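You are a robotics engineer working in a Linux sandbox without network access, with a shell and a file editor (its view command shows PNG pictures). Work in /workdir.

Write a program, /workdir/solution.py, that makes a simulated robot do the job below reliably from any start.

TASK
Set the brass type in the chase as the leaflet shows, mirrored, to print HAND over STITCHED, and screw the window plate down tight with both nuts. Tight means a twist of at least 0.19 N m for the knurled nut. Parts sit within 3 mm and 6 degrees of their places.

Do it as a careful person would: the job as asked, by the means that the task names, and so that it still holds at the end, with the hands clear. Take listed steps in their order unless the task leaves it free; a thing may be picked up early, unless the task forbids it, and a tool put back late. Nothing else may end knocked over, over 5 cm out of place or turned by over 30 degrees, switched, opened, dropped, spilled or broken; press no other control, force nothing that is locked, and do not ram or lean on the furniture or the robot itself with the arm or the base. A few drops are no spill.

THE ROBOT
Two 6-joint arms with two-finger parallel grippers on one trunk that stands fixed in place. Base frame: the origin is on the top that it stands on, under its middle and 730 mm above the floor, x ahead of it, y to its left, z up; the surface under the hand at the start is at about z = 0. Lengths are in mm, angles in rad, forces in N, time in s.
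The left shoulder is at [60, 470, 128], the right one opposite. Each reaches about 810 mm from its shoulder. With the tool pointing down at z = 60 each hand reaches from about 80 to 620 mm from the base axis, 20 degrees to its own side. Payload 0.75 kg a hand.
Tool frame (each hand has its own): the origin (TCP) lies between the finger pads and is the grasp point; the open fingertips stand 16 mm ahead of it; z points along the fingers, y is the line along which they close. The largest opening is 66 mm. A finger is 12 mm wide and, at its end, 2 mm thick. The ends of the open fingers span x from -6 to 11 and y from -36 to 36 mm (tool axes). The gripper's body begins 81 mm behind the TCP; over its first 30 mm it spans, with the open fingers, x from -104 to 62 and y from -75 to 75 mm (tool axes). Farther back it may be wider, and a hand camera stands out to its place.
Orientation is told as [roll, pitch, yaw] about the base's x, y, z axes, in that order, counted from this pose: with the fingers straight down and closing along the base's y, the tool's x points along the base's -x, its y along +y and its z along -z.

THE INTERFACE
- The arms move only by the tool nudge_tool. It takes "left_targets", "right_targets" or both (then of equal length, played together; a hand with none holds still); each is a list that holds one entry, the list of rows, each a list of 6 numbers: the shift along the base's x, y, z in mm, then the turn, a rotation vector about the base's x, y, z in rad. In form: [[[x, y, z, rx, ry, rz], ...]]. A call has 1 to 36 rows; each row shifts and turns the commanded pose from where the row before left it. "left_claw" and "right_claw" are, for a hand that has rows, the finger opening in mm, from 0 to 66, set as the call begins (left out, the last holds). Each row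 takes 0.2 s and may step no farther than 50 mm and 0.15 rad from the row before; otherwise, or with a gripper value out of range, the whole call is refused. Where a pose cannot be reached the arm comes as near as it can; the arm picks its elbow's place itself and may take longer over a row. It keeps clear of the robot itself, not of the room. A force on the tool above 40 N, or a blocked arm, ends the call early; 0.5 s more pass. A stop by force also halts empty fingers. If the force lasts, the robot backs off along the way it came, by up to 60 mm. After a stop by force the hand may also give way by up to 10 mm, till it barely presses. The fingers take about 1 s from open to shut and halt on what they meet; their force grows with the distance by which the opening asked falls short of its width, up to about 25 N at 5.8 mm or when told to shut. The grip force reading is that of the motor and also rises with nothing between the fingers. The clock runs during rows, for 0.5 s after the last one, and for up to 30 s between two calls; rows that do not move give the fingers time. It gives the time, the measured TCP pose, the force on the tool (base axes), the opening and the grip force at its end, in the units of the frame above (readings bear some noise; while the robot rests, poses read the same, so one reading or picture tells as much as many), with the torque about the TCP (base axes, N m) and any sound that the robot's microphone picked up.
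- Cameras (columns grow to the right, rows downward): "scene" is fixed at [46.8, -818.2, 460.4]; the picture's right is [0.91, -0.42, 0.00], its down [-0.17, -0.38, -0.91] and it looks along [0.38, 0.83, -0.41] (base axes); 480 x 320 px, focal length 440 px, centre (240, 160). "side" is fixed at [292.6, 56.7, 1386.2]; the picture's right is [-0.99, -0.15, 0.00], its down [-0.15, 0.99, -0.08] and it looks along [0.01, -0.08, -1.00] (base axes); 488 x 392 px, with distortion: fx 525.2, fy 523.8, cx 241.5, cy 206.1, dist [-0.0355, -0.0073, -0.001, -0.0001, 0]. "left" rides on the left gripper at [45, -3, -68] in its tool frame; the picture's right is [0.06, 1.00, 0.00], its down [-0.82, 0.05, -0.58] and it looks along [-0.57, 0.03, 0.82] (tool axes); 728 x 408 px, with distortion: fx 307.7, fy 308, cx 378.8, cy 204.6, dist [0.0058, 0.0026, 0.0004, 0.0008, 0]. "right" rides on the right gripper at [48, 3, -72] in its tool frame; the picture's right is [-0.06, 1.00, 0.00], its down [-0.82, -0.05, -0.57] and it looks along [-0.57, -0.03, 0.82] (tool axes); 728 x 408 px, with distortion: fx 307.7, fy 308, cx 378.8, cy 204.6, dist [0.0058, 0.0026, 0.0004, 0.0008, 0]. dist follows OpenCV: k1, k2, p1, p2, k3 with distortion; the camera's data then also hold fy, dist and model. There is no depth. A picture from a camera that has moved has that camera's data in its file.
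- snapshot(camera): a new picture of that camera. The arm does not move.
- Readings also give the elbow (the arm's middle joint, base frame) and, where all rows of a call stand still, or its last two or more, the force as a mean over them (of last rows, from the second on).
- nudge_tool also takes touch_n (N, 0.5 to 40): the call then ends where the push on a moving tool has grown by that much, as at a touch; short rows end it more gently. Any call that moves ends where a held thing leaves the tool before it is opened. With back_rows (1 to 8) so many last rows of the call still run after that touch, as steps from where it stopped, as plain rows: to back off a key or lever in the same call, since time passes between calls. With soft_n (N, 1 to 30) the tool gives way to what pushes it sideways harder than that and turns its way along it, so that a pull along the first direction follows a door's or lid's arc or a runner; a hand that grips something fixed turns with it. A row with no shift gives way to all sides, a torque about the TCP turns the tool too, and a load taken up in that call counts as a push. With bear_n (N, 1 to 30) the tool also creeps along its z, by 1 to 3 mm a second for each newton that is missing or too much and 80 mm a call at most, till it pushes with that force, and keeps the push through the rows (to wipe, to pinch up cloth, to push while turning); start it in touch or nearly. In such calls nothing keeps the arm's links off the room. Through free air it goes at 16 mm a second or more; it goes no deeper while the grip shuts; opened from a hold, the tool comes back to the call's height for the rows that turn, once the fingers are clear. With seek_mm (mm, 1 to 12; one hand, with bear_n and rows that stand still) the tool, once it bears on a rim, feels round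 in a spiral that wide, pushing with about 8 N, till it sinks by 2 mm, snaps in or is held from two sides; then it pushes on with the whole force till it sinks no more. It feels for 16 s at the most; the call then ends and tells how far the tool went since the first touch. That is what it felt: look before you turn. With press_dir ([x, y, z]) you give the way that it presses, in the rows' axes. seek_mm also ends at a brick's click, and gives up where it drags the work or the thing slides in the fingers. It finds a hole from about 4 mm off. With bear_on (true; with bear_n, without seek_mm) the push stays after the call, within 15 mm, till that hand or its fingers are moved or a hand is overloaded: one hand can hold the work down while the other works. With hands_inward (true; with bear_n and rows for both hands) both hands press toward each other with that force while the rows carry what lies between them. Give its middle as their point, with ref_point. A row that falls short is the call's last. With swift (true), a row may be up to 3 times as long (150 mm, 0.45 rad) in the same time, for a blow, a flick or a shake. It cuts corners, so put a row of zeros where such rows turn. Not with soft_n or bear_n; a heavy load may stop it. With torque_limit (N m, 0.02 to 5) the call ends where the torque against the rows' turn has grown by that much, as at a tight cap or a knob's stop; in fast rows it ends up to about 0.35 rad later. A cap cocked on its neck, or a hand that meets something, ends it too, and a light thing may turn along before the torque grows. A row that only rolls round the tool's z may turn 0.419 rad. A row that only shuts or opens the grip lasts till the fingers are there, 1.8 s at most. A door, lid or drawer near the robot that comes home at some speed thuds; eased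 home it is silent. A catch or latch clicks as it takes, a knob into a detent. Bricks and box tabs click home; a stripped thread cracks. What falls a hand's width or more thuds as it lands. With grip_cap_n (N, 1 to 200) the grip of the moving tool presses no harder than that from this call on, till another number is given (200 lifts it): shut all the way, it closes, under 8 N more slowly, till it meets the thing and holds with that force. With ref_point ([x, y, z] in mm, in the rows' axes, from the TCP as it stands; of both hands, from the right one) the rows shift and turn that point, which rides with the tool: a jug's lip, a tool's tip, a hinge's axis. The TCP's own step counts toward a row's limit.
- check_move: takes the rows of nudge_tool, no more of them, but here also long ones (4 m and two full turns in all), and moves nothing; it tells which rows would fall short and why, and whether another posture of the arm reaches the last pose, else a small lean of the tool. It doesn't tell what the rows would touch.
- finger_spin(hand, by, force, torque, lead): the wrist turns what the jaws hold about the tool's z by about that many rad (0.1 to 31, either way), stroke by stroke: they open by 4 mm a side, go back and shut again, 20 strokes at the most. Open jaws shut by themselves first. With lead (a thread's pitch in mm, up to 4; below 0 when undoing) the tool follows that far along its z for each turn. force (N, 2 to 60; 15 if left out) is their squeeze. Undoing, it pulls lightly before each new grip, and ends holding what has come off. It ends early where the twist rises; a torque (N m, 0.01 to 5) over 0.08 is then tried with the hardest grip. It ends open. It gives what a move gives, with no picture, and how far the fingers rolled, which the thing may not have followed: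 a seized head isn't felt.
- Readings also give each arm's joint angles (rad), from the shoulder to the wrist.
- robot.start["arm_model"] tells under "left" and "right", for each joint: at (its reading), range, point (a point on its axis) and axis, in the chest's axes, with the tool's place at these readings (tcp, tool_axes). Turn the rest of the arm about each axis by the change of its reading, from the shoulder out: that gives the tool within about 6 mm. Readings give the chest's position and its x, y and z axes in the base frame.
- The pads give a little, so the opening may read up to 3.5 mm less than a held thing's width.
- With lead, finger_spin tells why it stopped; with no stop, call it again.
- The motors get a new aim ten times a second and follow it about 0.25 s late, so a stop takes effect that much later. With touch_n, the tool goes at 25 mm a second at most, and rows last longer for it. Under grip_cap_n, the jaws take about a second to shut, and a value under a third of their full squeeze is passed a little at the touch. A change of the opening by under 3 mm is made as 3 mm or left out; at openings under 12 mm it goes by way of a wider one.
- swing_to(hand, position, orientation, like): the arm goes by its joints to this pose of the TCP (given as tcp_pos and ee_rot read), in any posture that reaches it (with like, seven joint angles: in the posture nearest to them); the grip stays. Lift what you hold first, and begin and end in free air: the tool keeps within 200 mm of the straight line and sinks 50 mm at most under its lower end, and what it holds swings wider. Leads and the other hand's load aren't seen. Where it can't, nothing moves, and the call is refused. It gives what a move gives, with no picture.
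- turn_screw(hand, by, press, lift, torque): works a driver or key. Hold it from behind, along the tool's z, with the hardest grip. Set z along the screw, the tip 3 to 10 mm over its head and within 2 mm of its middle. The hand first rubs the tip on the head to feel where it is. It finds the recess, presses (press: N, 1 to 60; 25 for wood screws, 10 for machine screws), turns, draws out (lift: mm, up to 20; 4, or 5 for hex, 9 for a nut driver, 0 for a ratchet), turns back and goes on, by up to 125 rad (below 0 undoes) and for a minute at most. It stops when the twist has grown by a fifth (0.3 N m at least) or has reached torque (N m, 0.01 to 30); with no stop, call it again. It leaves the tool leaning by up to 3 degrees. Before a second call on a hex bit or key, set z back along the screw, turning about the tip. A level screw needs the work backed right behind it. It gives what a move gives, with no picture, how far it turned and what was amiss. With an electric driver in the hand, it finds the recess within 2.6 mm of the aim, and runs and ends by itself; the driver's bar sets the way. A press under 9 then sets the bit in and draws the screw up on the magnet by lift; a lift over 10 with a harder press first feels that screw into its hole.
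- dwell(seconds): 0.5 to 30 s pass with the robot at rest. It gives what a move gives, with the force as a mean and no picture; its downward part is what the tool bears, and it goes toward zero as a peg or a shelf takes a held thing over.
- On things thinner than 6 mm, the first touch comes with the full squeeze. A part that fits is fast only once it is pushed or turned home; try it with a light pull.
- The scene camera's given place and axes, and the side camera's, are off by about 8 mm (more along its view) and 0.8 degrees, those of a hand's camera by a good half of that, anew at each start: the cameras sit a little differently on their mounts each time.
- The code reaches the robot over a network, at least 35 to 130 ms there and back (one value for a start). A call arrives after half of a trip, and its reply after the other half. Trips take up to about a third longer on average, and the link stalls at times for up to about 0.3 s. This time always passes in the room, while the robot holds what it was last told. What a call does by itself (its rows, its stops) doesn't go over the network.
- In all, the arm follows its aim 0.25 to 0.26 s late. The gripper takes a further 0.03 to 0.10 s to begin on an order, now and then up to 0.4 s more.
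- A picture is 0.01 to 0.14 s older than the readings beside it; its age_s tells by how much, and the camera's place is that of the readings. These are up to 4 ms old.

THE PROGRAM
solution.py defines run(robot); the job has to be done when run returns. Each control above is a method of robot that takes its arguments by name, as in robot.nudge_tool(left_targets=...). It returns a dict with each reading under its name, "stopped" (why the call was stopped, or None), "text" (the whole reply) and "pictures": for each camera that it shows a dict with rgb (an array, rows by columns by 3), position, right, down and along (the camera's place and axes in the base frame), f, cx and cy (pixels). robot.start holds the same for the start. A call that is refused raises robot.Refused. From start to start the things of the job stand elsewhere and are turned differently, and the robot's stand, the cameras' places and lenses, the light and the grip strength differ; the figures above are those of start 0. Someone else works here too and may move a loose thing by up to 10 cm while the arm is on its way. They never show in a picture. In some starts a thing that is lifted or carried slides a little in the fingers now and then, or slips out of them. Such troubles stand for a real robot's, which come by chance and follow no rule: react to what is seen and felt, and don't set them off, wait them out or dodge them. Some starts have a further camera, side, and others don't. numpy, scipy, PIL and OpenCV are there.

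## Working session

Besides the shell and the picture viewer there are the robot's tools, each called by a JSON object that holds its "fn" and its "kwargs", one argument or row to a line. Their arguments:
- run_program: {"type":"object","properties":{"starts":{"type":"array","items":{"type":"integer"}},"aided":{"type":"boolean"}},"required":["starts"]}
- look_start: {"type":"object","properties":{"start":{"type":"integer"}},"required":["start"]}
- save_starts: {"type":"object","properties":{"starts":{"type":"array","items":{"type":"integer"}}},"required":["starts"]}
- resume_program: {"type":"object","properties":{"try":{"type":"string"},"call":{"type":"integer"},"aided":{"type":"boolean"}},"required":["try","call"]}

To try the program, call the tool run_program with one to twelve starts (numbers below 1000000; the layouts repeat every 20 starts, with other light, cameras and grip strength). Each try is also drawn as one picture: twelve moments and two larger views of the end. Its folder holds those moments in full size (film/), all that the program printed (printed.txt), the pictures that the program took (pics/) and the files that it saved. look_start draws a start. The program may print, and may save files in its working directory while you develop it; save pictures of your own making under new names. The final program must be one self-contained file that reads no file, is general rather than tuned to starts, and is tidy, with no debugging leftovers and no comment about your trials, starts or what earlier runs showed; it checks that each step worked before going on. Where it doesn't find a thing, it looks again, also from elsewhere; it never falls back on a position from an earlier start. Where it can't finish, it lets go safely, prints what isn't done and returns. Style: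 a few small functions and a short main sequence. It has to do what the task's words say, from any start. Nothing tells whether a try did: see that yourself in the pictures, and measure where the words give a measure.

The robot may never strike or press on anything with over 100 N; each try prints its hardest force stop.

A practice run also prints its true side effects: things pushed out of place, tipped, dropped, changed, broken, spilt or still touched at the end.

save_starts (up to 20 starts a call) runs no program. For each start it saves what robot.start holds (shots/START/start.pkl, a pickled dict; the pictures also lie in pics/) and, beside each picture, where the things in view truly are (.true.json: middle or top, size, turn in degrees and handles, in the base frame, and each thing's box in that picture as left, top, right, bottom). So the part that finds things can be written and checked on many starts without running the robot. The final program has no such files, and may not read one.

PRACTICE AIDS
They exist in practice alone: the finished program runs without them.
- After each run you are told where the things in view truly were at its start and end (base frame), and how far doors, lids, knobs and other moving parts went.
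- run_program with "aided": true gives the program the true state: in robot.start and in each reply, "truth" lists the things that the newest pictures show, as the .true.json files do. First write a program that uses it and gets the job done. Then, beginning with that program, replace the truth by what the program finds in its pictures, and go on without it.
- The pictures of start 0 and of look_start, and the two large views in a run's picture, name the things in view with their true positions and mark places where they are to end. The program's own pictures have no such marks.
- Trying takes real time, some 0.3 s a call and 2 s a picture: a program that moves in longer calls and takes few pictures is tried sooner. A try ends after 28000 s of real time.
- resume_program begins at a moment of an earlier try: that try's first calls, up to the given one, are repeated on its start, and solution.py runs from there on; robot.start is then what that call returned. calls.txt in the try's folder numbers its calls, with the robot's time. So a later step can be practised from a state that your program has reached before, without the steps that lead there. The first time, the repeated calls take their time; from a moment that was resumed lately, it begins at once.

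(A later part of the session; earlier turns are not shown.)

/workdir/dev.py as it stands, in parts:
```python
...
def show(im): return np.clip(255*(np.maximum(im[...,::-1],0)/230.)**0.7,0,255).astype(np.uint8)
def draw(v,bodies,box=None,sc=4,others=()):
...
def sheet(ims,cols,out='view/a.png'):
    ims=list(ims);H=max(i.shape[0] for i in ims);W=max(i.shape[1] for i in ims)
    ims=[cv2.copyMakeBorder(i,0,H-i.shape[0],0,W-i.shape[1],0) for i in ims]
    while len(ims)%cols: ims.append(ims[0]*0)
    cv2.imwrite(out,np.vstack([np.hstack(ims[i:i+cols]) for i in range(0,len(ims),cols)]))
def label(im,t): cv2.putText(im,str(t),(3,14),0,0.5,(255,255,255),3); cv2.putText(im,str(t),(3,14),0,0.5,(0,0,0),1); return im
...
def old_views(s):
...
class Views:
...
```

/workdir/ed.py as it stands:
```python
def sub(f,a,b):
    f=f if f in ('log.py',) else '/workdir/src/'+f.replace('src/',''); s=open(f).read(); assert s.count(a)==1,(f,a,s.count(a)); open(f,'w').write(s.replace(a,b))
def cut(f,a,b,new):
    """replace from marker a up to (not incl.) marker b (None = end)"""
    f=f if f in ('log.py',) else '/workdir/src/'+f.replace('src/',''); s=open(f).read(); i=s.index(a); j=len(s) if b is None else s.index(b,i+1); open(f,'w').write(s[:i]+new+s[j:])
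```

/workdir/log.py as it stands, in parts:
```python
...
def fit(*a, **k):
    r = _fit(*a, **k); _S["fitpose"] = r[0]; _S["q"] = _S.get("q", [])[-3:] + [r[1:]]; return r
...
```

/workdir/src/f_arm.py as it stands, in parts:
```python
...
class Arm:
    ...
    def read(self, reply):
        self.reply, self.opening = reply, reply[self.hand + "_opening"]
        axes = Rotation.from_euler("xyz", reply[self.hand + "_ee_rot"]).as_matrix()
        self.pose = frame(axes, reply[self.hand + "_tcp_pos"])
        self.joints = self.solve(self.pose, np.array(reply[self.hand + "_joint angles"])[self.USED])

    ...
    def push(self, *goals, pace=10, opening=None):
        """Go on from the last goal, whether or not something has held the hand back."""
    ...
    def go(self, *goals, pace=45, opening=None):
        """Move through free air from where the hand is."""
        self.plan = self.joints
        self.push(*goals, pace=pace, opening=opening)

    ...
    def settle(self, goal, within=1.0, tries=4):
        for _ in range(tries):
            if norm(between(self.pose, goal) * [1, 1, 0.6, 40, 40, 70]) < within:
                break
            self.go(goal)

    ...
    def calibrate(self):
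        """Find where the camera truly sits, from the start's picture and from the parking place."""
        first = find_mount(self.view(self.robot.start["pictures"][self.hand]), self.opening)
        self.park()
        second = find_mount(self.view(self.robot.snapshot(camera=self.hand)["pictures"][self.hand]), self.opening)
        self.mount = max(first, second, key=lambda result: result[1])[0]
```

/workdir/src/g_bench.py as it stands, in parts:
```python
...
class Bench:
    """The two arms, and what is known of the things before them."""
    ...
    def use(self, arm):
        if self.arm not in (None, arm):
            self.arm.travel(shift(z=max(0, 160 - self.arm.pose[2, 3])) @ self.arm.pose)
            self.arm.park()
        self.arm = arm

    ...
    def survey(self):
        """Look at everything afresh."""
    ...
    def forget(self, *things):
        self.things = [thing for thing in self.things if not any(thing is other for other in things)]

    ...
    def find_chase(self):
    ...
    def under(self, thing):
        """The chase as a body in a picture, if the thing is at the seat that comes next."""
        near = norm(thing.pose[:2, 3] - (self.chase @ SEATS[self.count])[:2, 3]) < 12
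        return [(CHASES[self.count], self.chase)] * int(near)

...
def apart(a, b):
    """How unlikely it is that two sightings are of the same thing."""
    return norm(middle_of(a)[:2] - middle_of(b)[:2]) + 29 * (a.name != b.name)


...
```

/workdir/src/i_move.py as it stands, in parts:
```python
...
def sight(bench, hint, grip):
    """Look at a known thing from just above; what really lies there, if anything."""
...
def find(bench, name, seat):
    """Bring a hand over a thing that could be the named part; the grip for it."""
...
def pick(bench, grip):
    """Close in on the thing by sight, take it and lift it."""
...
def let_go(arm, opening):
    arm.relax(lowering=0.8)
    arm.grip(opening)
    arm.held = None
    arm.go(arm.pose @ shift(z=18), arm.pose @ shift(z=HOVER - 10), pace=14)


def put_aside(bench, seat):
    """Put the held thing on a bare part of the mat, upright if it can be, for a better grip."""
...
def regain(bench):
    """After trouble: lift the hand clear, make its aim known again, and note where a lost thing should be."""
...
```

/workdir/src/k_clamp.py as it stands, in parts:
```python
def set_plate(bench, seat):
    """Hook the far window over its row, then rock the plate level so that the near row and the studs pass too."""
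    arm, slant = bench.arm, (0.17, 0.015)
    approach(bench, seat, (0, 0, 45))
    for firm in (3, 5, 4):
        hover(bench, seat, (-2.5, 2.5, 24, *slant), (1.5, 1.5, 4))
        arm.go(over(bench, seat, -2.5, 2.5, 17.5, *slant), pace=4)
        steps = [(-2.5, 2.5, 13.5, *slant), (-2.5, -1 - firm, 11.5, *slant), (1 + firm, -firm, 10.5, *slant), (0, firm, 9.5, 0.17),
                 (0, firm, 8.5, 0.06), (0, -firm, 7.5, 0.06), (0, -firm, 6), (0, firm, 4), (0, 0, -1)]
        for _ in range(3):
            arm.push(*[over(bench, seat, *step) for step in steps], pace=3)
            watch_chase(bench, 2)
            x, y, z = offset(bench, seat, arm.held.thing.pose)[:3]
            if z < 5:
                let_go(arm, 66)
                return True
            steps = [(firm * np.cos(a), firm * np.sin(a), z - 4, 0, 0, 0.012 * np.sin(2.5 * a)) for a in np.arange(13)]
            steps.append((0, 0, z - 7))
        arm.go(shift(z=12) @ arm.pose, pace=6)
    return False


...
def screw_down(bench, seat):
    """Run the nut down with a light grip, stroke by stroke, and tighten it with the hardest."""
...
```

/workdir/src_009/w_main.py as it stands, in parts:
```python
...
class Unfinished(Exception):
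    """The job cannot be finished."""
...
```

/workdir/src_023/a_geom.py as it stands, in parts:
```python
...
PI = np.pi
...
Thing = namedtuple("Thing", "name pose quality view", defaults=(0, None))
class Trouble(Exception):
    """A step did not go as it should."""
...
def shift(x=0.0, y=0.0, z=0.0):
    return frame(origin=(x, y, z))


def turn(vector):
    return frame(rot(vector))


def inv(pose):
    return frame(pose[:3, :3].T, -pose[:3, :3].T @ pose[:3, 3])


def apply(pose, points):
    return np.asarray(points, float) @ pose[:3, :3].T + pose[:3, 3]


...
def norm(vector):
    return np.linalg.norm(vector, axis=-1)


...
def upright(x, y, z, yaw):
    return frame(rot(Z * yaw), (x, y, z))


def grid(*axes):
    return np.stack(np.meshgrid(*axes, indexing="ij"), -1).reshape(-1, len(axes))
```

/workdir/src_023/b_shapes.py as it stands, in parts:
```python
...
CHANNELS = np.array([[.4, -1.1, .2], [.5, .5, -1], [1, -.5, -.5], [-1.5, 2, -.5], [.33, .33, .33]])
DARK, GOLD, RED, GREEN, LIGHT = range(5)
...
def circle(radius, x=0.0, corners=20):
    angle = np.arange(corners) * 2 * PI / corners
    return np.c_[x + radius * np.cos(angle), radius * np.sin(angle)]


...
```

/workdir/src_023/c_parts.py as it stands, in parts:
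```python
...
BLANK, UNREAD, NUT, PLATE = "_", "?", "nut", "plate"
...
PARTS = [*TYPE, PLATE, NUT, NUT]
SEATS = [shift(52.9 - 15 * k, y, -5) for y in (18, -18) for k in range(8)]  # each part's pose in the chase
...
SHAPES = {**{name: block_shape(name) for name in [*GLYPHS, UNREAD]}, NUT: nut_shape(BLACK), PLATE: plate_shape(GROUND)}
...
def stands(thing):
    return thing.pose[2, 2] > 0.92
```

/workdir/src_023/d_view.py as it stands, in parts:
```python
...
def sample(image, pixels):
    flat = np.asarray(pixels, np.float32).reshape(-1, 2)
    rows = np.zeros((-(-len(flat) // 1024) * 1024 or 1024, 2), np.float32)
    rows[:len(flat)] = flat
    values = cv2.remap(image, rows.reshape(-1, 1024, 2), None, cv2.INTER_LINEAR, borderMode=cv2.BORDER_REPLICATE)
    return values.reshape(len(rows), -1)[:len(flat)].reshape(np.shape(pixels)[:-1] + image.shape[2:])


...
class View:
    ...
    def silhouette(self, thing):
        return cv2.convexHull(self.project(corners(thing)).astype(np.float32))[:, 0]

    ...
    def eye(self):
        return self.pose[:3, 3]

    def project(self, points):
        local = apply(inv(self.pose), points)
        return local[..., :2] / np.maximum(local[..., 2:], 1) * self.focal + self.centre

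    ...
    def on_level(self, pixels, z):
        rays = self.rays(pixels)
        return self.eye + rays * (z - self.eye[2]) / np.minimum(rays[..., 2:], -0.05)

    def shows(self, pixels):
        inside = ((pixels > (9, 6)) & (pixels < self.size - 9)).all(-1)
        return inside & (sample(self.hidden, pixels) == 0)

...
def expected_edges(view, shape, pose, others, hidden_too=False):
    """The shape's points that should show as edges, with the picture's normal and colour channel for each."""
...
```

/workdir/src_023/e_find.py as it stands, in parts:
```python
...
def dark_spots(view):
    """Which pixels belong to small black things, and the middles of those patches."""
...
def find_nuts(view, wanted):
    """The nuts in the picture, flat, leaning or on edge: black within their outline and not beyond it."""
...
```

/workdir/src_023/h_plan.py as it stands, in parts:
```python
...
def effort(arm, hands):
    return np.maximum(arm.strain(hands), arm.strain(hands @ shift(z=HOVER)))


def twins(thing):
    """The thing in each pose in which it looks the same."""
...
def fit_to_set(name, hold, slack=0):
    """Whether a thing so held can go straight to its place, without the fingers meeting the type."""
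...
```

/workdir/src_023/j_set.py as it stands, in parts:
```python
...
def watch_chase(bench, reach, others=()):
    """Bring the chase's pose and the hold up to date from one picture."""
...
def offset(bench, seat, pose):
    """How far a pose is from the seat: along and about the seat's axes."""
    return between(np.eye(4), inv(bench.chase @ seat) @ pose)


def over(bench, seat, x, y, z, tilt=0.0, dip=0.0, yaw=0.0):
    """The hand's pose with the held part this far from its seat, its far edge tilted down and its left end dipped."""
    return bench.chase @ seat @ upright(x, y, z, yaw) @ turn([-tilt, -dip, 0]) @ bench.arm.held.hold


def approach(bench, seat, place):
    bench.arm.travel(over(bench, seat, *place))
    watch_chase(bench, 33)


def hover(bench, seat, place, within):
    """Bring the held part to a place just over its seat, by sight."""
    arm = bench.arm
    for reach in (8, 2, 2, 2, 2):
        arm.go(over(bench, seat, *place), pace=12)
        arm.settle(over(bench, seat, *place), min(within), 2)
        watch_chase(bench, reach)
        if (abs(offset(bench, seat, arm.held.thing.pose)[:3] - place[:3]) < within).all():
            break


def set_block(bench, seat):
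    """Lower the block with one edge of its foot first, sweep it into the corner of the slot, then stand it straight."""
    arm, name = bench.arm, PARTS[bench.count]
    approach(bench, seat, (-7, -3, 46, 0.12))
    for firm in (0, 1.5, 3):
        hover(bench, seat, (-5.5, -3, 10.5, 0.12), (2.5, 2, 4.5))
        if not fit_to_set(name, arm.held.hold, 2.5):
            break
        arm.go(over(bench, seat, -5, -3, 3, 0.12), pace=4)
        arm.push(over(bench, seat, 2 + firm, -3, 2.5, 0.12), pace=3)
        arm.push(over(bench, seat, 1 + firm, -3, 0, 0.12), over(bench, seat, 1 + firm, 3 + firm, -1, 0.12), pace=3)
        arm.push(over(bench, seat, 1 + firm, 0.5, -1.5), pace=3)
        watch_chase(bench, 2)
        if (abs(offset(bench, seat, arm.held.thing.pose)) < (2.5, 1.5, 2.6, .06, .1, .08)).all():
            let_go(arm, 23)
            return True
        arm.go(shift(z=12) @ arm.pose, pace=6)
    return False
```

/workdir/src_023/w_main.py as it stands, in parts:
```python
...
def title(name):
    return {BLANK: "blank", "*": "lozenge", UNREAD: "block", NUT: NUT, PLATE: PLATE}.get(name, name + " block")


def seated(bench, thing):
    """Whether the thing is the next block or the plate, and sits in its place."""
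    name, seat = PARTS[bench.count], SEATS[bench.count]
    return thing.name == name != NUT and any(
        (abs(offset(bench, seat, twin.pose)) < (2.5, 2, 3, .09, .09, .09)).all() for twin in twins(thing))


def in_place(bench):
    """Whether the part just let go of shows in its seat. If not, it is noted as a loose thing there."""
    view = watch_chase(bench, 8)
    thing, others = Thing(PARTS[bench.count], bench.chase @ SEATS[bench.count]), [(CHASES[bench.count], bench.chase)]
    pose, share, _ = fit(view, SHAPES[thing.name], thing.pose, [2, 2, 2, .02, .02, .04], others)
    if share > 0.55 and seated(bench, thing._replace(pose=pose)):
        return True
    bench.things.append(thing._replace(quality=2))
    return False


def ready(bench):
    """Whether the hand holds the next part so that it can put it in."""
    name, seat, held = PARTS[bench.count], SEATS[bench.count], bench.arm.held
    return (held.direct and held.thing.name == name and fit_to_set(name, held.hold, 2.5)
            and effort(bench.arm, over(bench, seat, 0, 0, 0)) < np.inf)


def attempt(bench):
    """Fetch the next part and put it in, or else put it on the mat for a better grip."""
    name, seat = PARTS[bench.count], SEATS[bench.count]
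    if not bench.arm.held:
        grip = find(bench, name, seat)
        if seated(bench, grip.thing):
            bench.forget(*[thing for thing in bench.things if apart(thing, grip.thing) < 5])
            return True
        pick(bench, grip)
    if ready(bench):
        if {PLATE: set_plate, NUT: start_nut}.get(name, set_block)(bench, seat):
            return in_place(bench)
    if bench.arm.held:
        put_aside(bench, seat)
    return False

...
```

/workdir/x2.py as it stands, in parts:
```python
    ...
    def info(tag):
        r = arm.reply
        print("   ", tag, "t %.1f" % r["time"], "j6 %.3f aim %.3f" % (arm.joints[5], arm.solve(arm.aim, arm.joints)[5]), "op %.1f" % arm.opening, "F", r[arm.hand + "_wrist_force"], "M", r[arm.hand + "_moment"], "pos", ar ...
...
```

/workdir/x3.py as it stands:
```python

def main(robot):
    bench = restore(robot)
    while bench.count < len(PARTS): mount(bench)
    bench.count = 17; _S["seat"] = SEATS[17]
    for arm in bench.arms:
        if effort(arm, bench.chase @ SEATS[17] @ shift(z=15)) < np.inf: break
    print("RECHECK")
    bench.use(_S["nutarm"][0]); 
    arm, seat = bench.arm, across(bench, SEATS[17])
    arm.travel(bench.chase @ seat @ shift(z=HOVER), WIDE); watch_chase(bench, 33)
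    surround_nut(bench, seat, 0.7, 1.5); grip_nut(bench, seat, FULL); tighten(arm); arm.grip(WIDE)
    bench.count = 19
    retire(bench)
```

```bash
cd /workdir && cat > /tmp/e.py <<'EOF'
from ed import *
cut('j_set.py', 'def hover', None, '''def hover(bench, seat, place, within):
    """Bring the held part to a place just over its seat, by sight."""
    arm, blocked = bench.arm, 0
    for reach in (8, 2, 2, 2, 2):
        arm.go(over(bench, seat, *place), pace=12)
        arm.settle(over(bench, seat, *place), min(within), 2)
        blocked += offset(bench, seat, arm.pose @ inv(arm.held.hold))[2] > place[2] + 7
        if blocked == 2:
            raise Trouble("something lies in the way")
        watch_chase(bench, reach)
        if (abs(offset(bench, seat, arm.held.thing.pose)[:3] - place[:3]) < within).all():
            break


def set_block(bench, seat):
    """Lower the block with one edge of its foot first, sweep it into the corner of the slot, then stand it straight."""
    arm, name = bench.arm, PARTS[bench.count]
    approach(bench, seat, (-7, -3, 46, 0.12))
    for firm in (0, 1.5, 3):
        hover(bench, seat, (-5.5, -3, 10.5, 0.12), (2.5, 2, 4.5))
        if not fit_to_set(name, arm.held.hold, 2.5):
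            break
        arm.go(over(bench, seat, -5, -3, 3, 0.12), pace=4)
        steps = [(2 + firm, -3, 2.5, 0.12), (1 + firm, -3, 0, 0.12), (1 + firm, 3 + firm, -1, 0.12), (1 + firm, 0.5, -1.5)]
        for farther in (3, 4.5, 0):
            arm.push(*[over(bench, seat, *step) for step in steps], pace=3)
            watch_chase(bench, 2)
            off = offset(bench, seat, arm.held.thing.pose)
            if off[0] > -1.3 or off[2] > 2.6:
                break
            steps = [(farther + firm, 0, -0.5)]
        if (abs(off) < (2.5, 1.5, 2.6, .06, .1, .08)).all():
            let_go(arm, 23)
            return True
        arm.go(shift(z=12) @ arm.pose, pace=6)
    return False
''')
sub('j_set.py', '''            arm.push(*[over(bench, seat, *step) for step in steps], pace=3)
''', '''            for step in steps:
                arm.push(over(bench, seat, *step), pace=3)
''')
cut('w_main.py', 'def seated', None, '''def seated(bench, thing):
    """Whether the thing is the next part and sits in its place, or is a nut on its stud."""
    name, seat = PARTS[bench.count], SEATS[bench.count]
    limits = (4, 4, 10, .2, .2, 4) if name == NUT else (3, 2.5, 3, .09, .09, .09)
    return thing.name == name and any((abs(offset(bench, seat, twin.pose)) < limits).all() for twin in twins(thing))


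def in_place(bench):
    """Whether the part just let go of shows in its seat. If not, it is noted as a loose thing there."""
    view = watch_chase(bench, 8)
    thing = Thing(PARTS[bench.count], bench.chase @ SEATS[bench.count], 2)
    pose, share, _ = fit(view, SHAPES[thing.name], thing.pose, [2, 2, 2, .02, .02, .04], bench.under(thing))
    if share > 0.55 and seated(bench, thing._replace(pose=pose)):
        return True
    bench.things.append(thing)
    return False


def ready(bench):
    """Whether the hand holds the next part so that it can put it in."""
    name, seat, held = PARTS[bench.count], SEATS[bench.count], bench.arm.held
    return (held.direct and held.thing.name == name and fit_to_set(name, held.hold, 2.5)
            and effort(bench.arm, over(bench, seat, 0, 0, 0)) < np.inf)


def attempt(bench):
    """Fetch the next part and put it in, or else put it on the mat for a better grip; whether it is mounted."""
    name, seat = PARTS[bench.count], SEATS[bench.count]
    if not (bench.arm.held or bench.on_stud):
        grip = find(bench, name, seat)
        if not seated(bench, grip.thing):
            pick(bench, grip)
        else:
            bench.forget(*[thing for thing in bench.things if apart(thing, grip.thing) < 5])
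            if name != NUT:
                return True
            bench.on_stud = True
    if bench.arm.held:
        if not (ready(bench) and {PLATE: set_plate, NUT: start_nut}.get(name, set_block)(bench, seat)):
            put_aside(bench, seat)
            return False
        bench.on_stud = name == NUT
    return screw_down(bench, seat) if bench.on_stud else in_place(bench)


def mount(bench):
    """Mount the next part, beginning again after trouble."""
    trouble, bench.failed, bench.on_stud = None, [], False
    for _ in range(14):
        try:
            if trouble:
                regain(bench)
            if isinstance(trouble, ChaseLost):
                bench.find_chase()
            trouble = None
            if attempt(bench):
                bench.count += 1
                return
        except (Trouble, bench.arm.robot.Refused) as error:
            trouble = error
    raise Unfinished(f"the {title(PARTS[bench.count])} could not be put in")


def prepare(bench):
    """Calibrate the cameras and find the things."""
    for _ in range(3):
        try:
            for arm in bench.arms:
                arm.calibrate()
            return bench.survey()
        except (Trouble, bench.arms[0].robot.Refused):
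            bench.use(None)
    raise Unfinished("the chase was not found")


def retire(bench):
    """Put down whatever is held, and take the hands clear."""
    for _ in range(3):
        try:
            if bench.arm:
                regain(bench)
                if bench.arm.held:
                    put_aside(bench, SEATS[bench.count])
            return bench.use(None)
        except (Trouble, Unfinished, bench.arm.robot.Refused):
            pass


def run(robot):
    bench = Bench(robot)
    try:
        prepare(bench)
        while bench.count < len(PARTS):
            mount(bench)
        print("The type is set and both nuts are tight.")
    except Unfinished as reason:
        print(f"Not done: {reason}. Still to mount: {', '.join(title(name) for name in PARTS[bench.count:])}.")
    finally:
        retire(bench)
''')
EOF
PYTHONPATH=. python3 /tmp/e.py; ./build.sh log.py res.py x3.py; python3 v2.py 013 "range(11,31)" 4 408 0.5 0 728 2>&1 | tail -3; cat v2.py; cat runs/013*/printed.txt | cut -c1-160 | sed -n 1,200p | grep -v "^    v" | head -90
```

```text
1683 solution.py
from dev import *
import sys
V=Views(sys.argv[1]); idx=eval(sys.argv[2]); cols=int(sys.argv[3]); y1=int(sys.argv[4]) if len(sys.argv)>4 else 408; sc=float(sys.argv[5]) if len(sys.argv)>5 else 1
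x0,x1=(int(sys.argv[6]),int(sys.argv[7])) if len(sys.argv)>6 else (0,728)
sheet([label(cv2.resize(show(V[i].rgb)[:y1,x0:x1],None,fx=sc,fy=sc,interpolation=cv2.INTER_AREA if sc<1 else cv2.INTER_CUBIC),f'{i} {V.L[i]["tag"]}') for i in idx],cols)
restored 16 left ['_ [ 401 -143   31   62] 0.87', 'nut [149 207  15  61] 1.00', 'plate [201   3  36  86] 0.87']
== plate 16  t=634 view 0 real 4 cpu 1
  sight v0 plate [201   3  36  86] 0.87 -> plate [191   0  36  88] 0.85
  pick left cost 0.01 direct 1 lean None op 66 hold [ 3.5  0.  13.5  0.  -0.   0. ]
   held v4 op 57.3 off [-1.6 -0.  -0.2 -0.6  0.4  0.1]
   TROUBLE the chase is not where it was
  FIND CHASE
  SEARCH ['plate'] near [309.7   4.3  32.6] view 11
survey chase [304.1   3.2  31.7   2.1   1.1 -93.5] free 182
  nut~0.6 [488  29  22  -3] 0.92
  SEARCH ['plate'] near [309.7   4.3  32.6] view 31
survey chase [277.6 -12.4  36.   -4.9   0.3 -92.6] free 186
  nut [149 207  15  61] 1.00
  SEARCH ['plate'] near [309.7   4.3  32.6] view 51
survey chase [309.7   4.8  33.9   1.7   0.4 -93.8] free 204
  nut [152 200  17  62] 0.99
Traceback (most recent call last):
  File "solution.py", line 1454, in run
    try: globals().get("main", _run)(robot)
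         ~~~~~~~~~~~~~~~~~~~~~~~~~~~^^^^^^^
  File "solution.py", line 1483, in main
    mount(bench)
    ~~~~~^^^^^^^
  File "solution.py", line 1426, in w
    r = f(*a, **k)
  File "solution.py", line 1379, in mount
    if attempt(bench):
       ~~~~~~~^^^^^^^
  File "solution.py", line 1354, in attempt
    grip = find(bench, name, seat)
  File "solution.py", line 1140, in find
    raise Unfinished(f"the {title(name)} was not found within reach")
<run_path>.Unfinished: the plate was not found within reach
END t=815 calls 99 views 71 real 346 cpu 47
```

View /workdir/view/a.png

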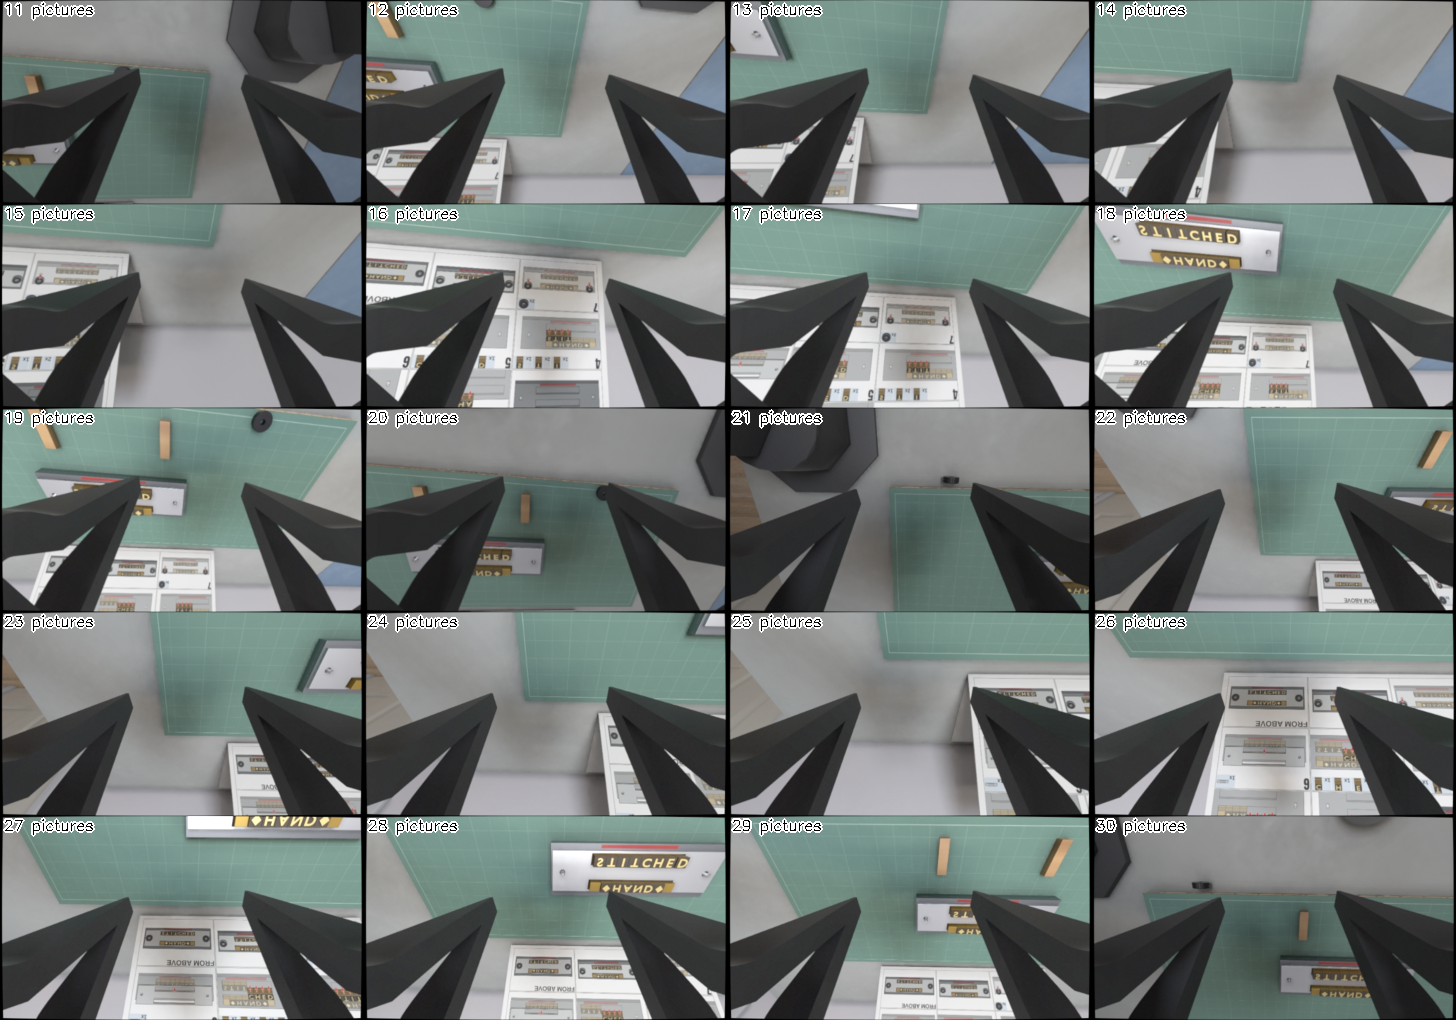

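```bash
cd /workdir && cat > n1.py <<'EOF'
from dev import *
import sys
V=Views(sys.argv[1]); ims=[]
for i in eval(sys.argv[2]):
    view=V[i]
    black,spots=dark_spots(view)
    for spot,middle in zip(spots,view.on_level(spots,15)):
        if norm(middle[:2]-eval(sys.argv[3]))>50: continue
        res=[]
        for yaw, tilt in [(0, 0), *grid(np.arange(6) * PI / 3, [0.8]), *grid(np.arange(6) * PI / 6, [PI / 2])]:
            guess = upright(*middle, yaw) @ turn(Y * tilt)
            pose, share, n = fit(view, SHAPES[NUT], guess, [15, 15, 15, .2, .2, .2], spans=(6, 3, 2))
            nut = Thing(NUT, pose @ turn(X * PI * (pose[2, 2] < 0)))
            ring = view.silhouette(nut)
            inside, outside = (ring.mean(0) + scale * (ring - ring.mean(0)) for scale in (0.8, 1.25))
            res.append(((share + sample(black, inside).mean() + 1 - sample(black, outside).mean()) / 3,share,n,sample(black, inside).mean(),sample(black, outside).mean(),view.shows(outside).mean(),nut.pose))
        res.sort(key=lambda r:-r[0])
        for r in res[:2]: print(i,np.round(r[:6],2),r[6][:3,3],r[6][:3,2])
        c=spot.astype(int); b=(c[0]-30,c[1]-30,c[0]+30,c[1]+30)
        ims+=[label(draw(view,[(SHAPES[NUT],res[0][6])],b,4),i), cv2.resize(cv2.cvtColor(np.pad((black*255).astype(np.uint8),30)[c[1]:c[1]+60,c[0]:c[0]+60],cv2.COLOR_GRAY2BGR),(240,240),interpolation=0)]
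sheet(ims,6)
EOF
python3 n1.py 013 "range(11,71)" "(130,-195)"
```

```text
20 [0.44 0.1  2.   0.91 0.67 0.25] [ 119.47 -188.07   19.13] [-0. -0.  1.]
20 [0.43 0.21 8.   0.63 0.54 0.42] [ 123.45 -183.84   14.88] [0.99 0.02 0.1 ]
30 [ 0.79  0.5  56.    0.94  0.07  1.  ] [ 124.06 -225.13   44.04] [-0.94  0.2   0.26]
30 [ 0.77  0.59 52.    0.94  0.21  1.  ] [ 120.62 -228.55   37.84] [-1.    0.06  0.01]
39 [0.35 0.   0.   0.65 0.61 0.32] [ 148.61 -149.87   15.  ] [ 0.36 -0.62  0.7 ]
39 [0.34 0.   0.   0.78 0.75 0.15] [ 148.61 -149.87   15.  ] [0.87 0.5  0.  ]
40 [ 0.44  0.29 12.    0.54  0.51  0.44] [ 119.91 -189.24   14.59] [ 0.99 -0.01  0.11]
40 [0.39 0.   0.   0.72 0.55 0.27] [ 117.62 -189.86   15.  ] [-0.36 -0.62  0.7 ]
42 [ 0.77  0.8  35.    1.    0.48  0.53] [ 133.56 -248.01   43.28] [ 0.95 -0.18  0.24]
42 [ 0.73  0.67 26.    1.    0.48  0.48] [ 134.19 -248.85   43.33] [-0.99  0.09  0.08]
49 [ 0.72  0.48 23.    1.    0.32  0.47] [ 124.62 -235.02   15.61] [-0.1  -0.    0.99]
49 [ 0.7   0.43 22.    1.    0.32  0.46] [ 125.11 -234.68   14.77] [0.64 0.05 0.76]
50 [ 0.84  0.61 71.    0.92  0.01  1.  ] [ 124.53 -228.51   47.59] [-0.96  0.22  0.17]
50 [ 0.84  0.59 70.    0.93  0.02  1.  ] [ 124.8  -229.49   44.97] [-0.96  0.21  0.19]
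70 [ 0.79  0.52 57.    0.97  0.12  1.  ] [ 128.29 -237.02   34.84] [0.87 0.02 0.49]
70 [ 0.79  0.46 51.    1.    0.09  1.  ] [ 128.09 -238.05   31.89] [-0.94  0.3   0.14]
```

View /workdir/view/a.png

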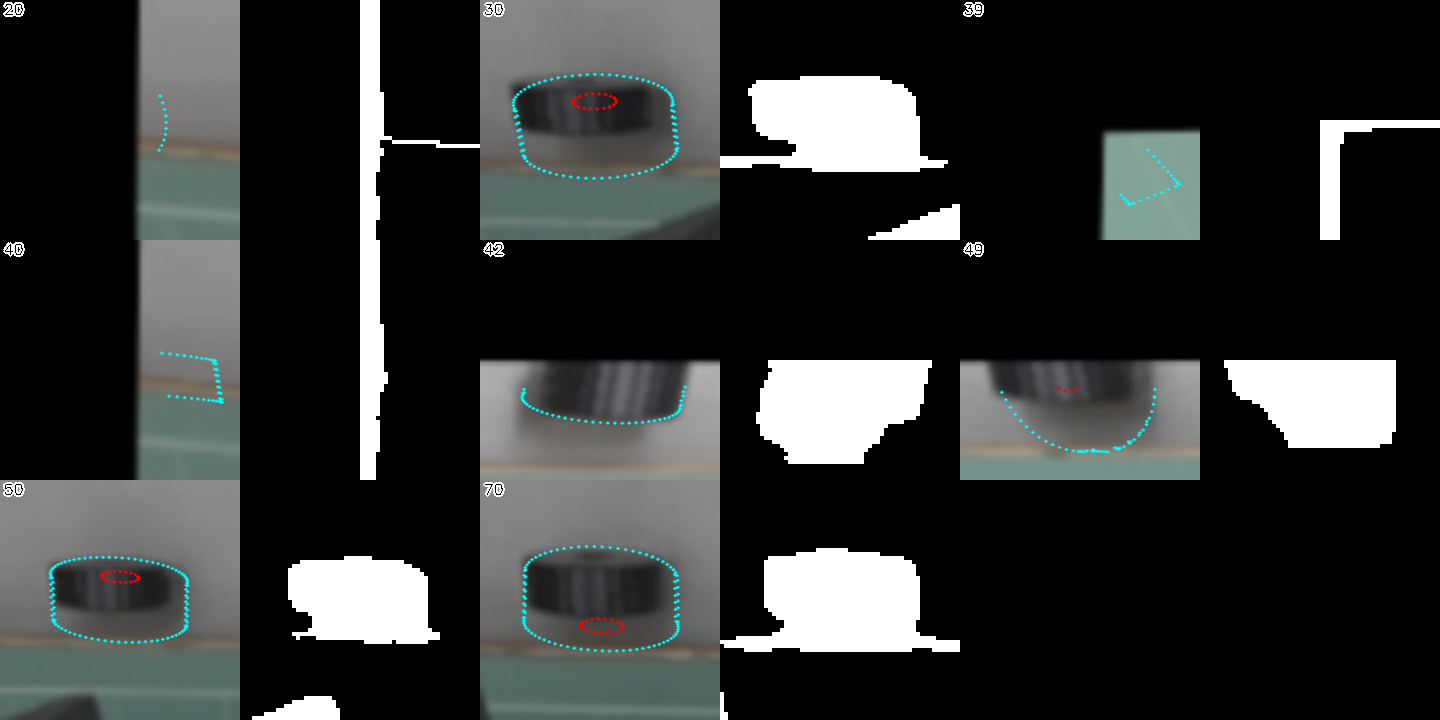

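```bash
cd /workdir && ls -la runs/*/log.pkl | awk '{print $5,$9}' && cat > n2.py <<'EOF'
from dev import *
import sys
# gallery of all dark spots in survey views
def all_views():
    for s in (5,10,13,16):
        for k,v in enumerate(old_views(s)[1]): yield f'o{s}',k,v
    for r in ('009_start1','009_start2','011_start0','011_start3','013'):
        V=Views(r)
        for i in range(len(V)):
            if V.L[i]['tag'] in ('pictures','sight'): yield r[:3]+r[-1],i,V[i]
if __name__=='__main__':
    out=[]
    for r,i,view in all_views():
        black,spots=dark_spots(view)
        for spot,middle in zip(spots,view.on_level(spots,15)):
            if view.shows(spot+circle(14)).all() and 40<middle[0]<520 and abs(middle[1])<520:
                out.append((r,i,spot,middle))
    pickle.dump(out,open('spots.pkl','wb')); print(len(out))
    import collections
    print(collections.Counter(o[0] for o in out))
EOF
time python3 n2.py
```

```text
38061860 runs/005_start1/log.pkl
32523912 runs/006_start10/log.pkl
32523883 runs/006_start13/log.pkl
32523789 runs/006_start16/log.pkl
32523796 runs/006_start5/log.pkl
21747381 runs/007_start1/log.pkl
8293062 runs/008_start1/log.pkl
169412806 runs/009_start1/log.pkl
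60033255 runs/009_start2/log.pkl
5 runs/010_start2/log.pkl
57350937 runs/011_start0/log.pkl
54793764 runs/011_start3/log.pkl
6214150 runs/012_start3/log.pkl
21224132 runs/013_start3/log.pkl
4717571 runs/014_start3/log.pkl
5207342 runs/015_start3/log.pkl
8050405 runs/016_start3/log.pkl
10319973 runs/017_start3/log.pkl
17802301 runs/018_start3/log.pkl
5121166 runs/019_start3/log.pkl
7434061 runs/020_start3/log.pkl
25860973 runs/021_start3/log.pkl
9394546 runs/022_start3/log.pkl
12909980 runs/023_start3/log.pkl
863
Counter({'0092': 156, '0091': 150, '0133': 110, 'o13': 106, 'o10': 102, 'o5': 76, '0113': 75, 'o16': 47, '0110': 41})
real	0m11.932s
user	0m12.113s
sys	0m1.248s
```

```bash
cd /workdir && cat > n3.py <<'EOF'
from n2 import *
def dark_spots2(view, th=0.5):
    scale = view.focal[0] / (view.eye[2] - 10)
    light = cv2.GaussianBlur(view.rgb[..., :2].max(2), (0, 0), 1)
    light[:4] = light[4]; light[-4:] = light[-5]; light[:, :7] = light[:, 7:8]; light[:, -7:] = light[:, -8:-7]
    around = cv2.morphologyEx(light, cv2.MORPH_CLOSE, np.ones((int(45 * scale),) * 2, np.uint8))
    red, green, blue = cv2.split(cv2.GaussianBlur(view.rgb, (0, 0), 1))
    black = ((light < th * around) & (red < 1.3 * blue + 4) & (green < 1.2 * red + 4)).astype(np.float32)
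    density = cv2.GaussianBlur(black * (view.hidden == 0), (0, 0), 7 * scale)
    peaks = (density > 0.25) & (density == cv2.dilate(density, np.ones((int(25 * scale),) * 2, np.uint8)))
    return black, cv2.connectedComponentsWithStats(peaks.astype(np.uint8))[3][1:], light/around
if __name__=='__main__':
    ims=[];info=[]
    for r,i,view in all_views():
        black,spots,ratio=dark_spots2(view,0.55)
        for spot,middle in zip(spots,view.on_level(spots,15)):
            sc=view.focal[0]/((middle-view.eye)@view.pose[:3,2])
            if not(view.shows(spot+circle(14*sc)).all() and 40<middle[0]<470 and abs(middle[1])<520): continue
            if sample(black,spot+circle(24*sc)).mean()>0.25: continue
            px=spot+grid(np.linspace(-24,24,60),np.linspace(-24,24,60))[:,::-1].reshape(60,60,2)*sc
            ims.append(label(show(sample(view.rgb,px)),len(ims))); info.append((r,i,middle.round(),sample(ratio,px)))
    pickle.dump(info,open('spots.pkl','wb')); print(len(ims))
    sheet(ims,24)
EOF
time python3 n3.py
```

```text
537
real	0m11.865s
user	0m12.286s
sys	0m0.775s
```

View /workdir/view/a.png

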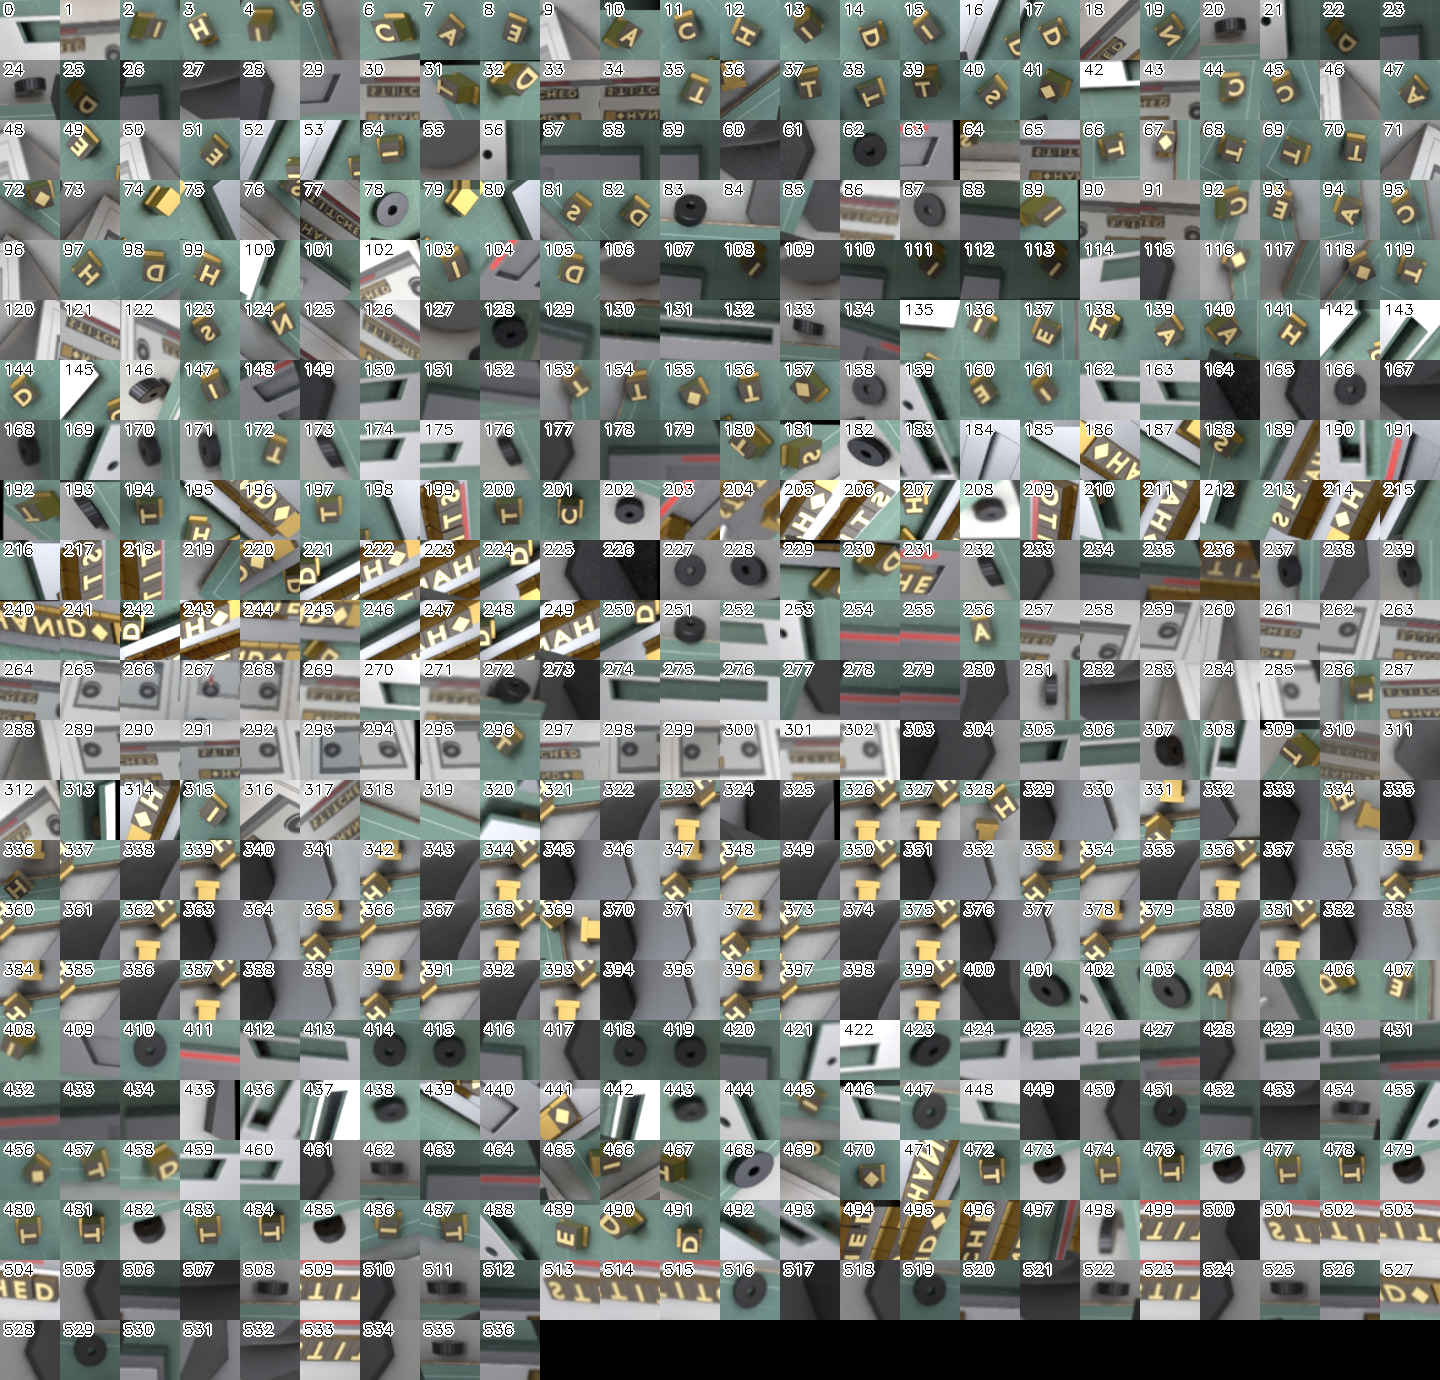

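```bash
cd /workdir && cat > n4.py <<'EOF'
from n2 import *
import sys
info=pickle.load(open('spots.pkl','rb'))
POS=[20,24,62,78,83,87,128,133,146,158,166,168,170,171,173,176,182,193,202,227,228,232,237,239,251,272,281,307,401,403,410,414,415,418,419,423,438,443,447,451,454,462,468,473,476,482,485,498,508,511,516,519,522,525,529,535]
if len(sys.argv)>1: exec(open(sys.argv[1]).read())
ims=[];miss=[];extra=[];t=time.process_time();n=0
for r,i,view in all_views():
    mine=[k for k in POS if info[k][:2]==(r,i)]
    if r=='0092' and i>40 and not mine: continue
    found=find_nuts(view,lambda p: 40<p[0]<500); n+=1
    for k in mine:
        px=view.project(info[k][2]); sc=view.focal[0]/((info[k][2]-view.eye)@view.pose[:3,2])
        hit=[f for f in found if norm(view.project(f.pose[:3,3])-px)<14*sc]
        found=[f for f in found if not any(f is h for h in hit)]
        b=np.r_[px-22*sc,px+22*sc].astype(int)
        im=draw(view,[(SHAPES[NUT],h.pose) for h in hit],b,120/(b[2]-b[0]))
        ims.append(label(cv2.resize(im,(120,120)),'%d %s'%(k,'%.2f %.1f'%(hit[0].quality,hit[0].pose[2,2]) if hit else 'MISS')))
        if not hit: miss.append(k)
    for f in found:
        px=view.project(f.pose[:3,3]); sc=view.focal[0]/((f.pose[:3,3]-view.eye)@view.pose[:3,2]); b=np.r_[px-22*sc,px+22*sc].astype(int)
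        extra.append(label(cv2.resize(draw(view,[(SHAPES[NUT],f.pose)],b,120/(b[2]-b[0])),(120,120)),'X%.2f %d %d'%(f.quality,f.pose[0,3],f.pose[2,3])))
print('miss',len(miss),miss,'extra',len(extra),'cpu/view',(time.process_time()-t)/n)
sheet(ims+extra,12)
EOF
time python3 n4.py
```

```text
miss 17 [20, 24, 87, 133, 146, 272, 454, 462, 476, 482, 485, 498, 508, 511, 522, 525, 535] extra 12 cpu/view 0.36739216482479786
real	2m16.188s
user	2m16.173s
sys	0m1.058s
```

View /workdir/view/a.png

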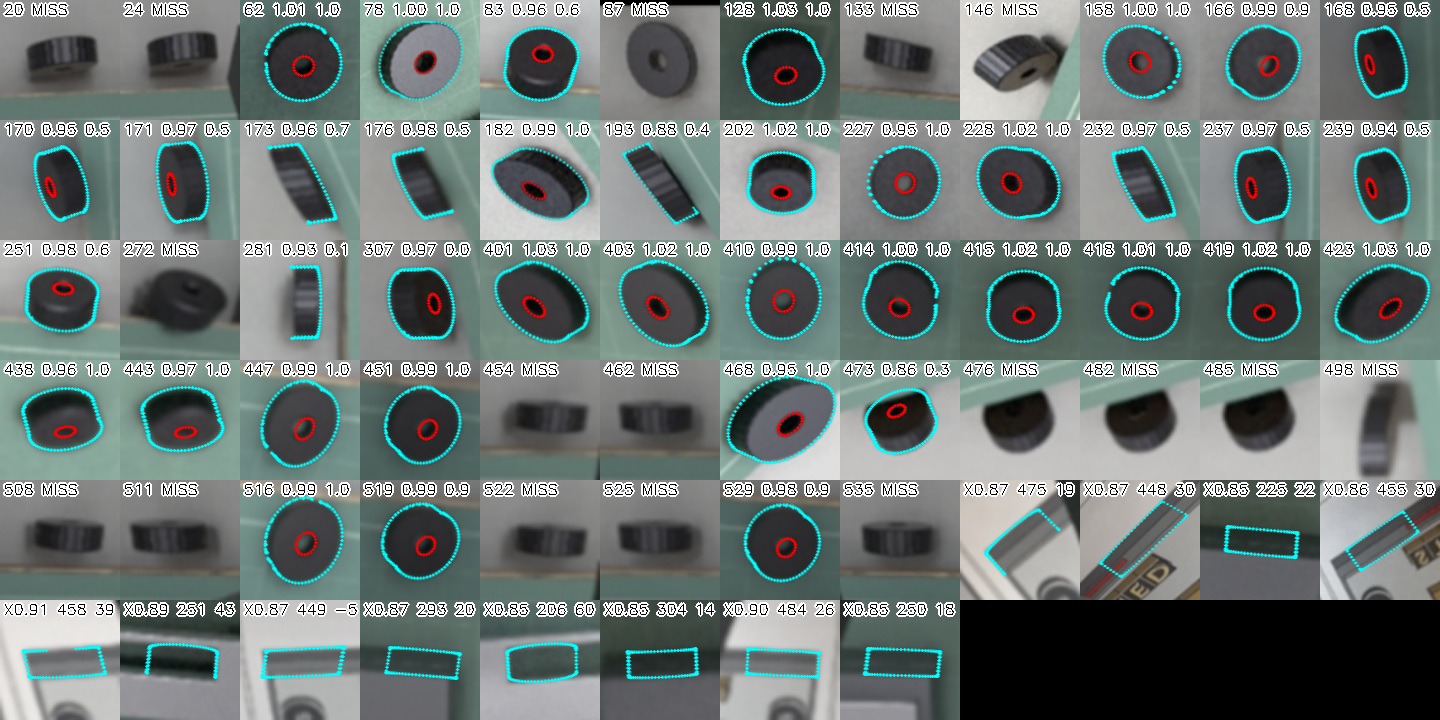

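```bash
cd /workdir && cat > nn.py <<'EOF'
def dark_spots(view):
    """The picture's brightness as it sets a nut off from the mat and the table, and the middles of small black patches."""
    scale, spots = view.focal[0] / (view.eye[2] - 10), []
    light = cv2.GaussianBlur(-view.rgb @ CHANNELS[DARK].astype(np.float32), (0, 0), 1)
    around = cv2.morphologyEx(light, cv2.MORPH_CLOSE, np.ones((int(45 * scale),) * 2, np.uint8))
    red, green, blue = cv2.split(cv2.GaussianBlur(view.rgb, (0, 0), 1))
    grey = (around > 20) & (red < 1.3 * blue + 4) & (green < 1.2 * red + 4) & (view.hidden == 0)
    for level in (0.68, 0.45, 0.3):
        black = np.float32(grey & (light < level * around))
        density = cv2.GaussianBlur(black, (0, 0), 7 * scale)
        peaks = (density > 0.22) & (density == cv2.dilate(density, np.ones((int(25 * scale),) * 2, np.uint8)))
        spots += [spot for spot in cv2.connectedComponentsWithStats(peaks.astype(np.uint8))[3][1:]
                  if view.shows(spot + circle(11 * scale)).all() and sample(black, spot + circle(24 * scale)).mean() < 0.35
                  and all(norm(spot - other) > 1.5 * scale for other in spots)]
    return light, np.reshape(spots, (-1, 2))


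def find_nuts(view, wanted):
    """The nuts in the picture, flat, leaning or on edge: darker all round within their outline than beyond it."""
    light, spots = dark_spots(view)
    results, found = [], []
    for middle in filter(wanted, view.on_level(spots, 15)):
        for yaw, tilt in [(0, 0), *grid(np.arange(6) * PI / 3, [0.8]), *grid(np.arange(6) * PI / 6, [PI / 2])]:
            guess = upright(*middle, yaw) @ turn(Y * tilt)
            pose, share, _ = fit(view, SHAPES[NUT], guess, [15, 15, 15, .2, .2, .2], spans=(5, 3, 2))
            if share > 0.6 and -40 < pose[2, 3] < 70:
                local, normals, channel = expected_edges(view, SHAPES[NUT], pose, [], hidden_too=True)
                pixels, step = view.project(apply(pose, local)), 2 * normals * view.focal[0] / norm(middle - view.eye)
                inside, outside = (sample(light, pixels + way * step)[channel == DARK] for way in (1, -1))
                contrast = ((outside > 1.25 * inside) & view.shows(pixels[channel == DARK])).mean()
                nut = Thing(NUT, pose @ turn(X * PI * (pose[2, 2] < 0)), 0, view)
                if np.median(inside) < 0.62 * np.median(outside):
                    results.append(nut._replace(quality=(share + 2 * contrast) / 3 + 0.03 * stands(nut)))
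    for nut in sorted(results, key=lambda nut: -nut.quality):
        if nut.quality > 0.8 and all(apart(nut, other) > 20 for other in found):
            found.append(nut)
    return found
EOF
time python3 n4.py nn.py
```

```text
miss 8 [20, 24, 146, 462, 508, 511, 525, 535] extra 33 cpu/view 0.34679977971428566
real	2m8.115s
user	2m8.287s
sys	0m1.506s
```

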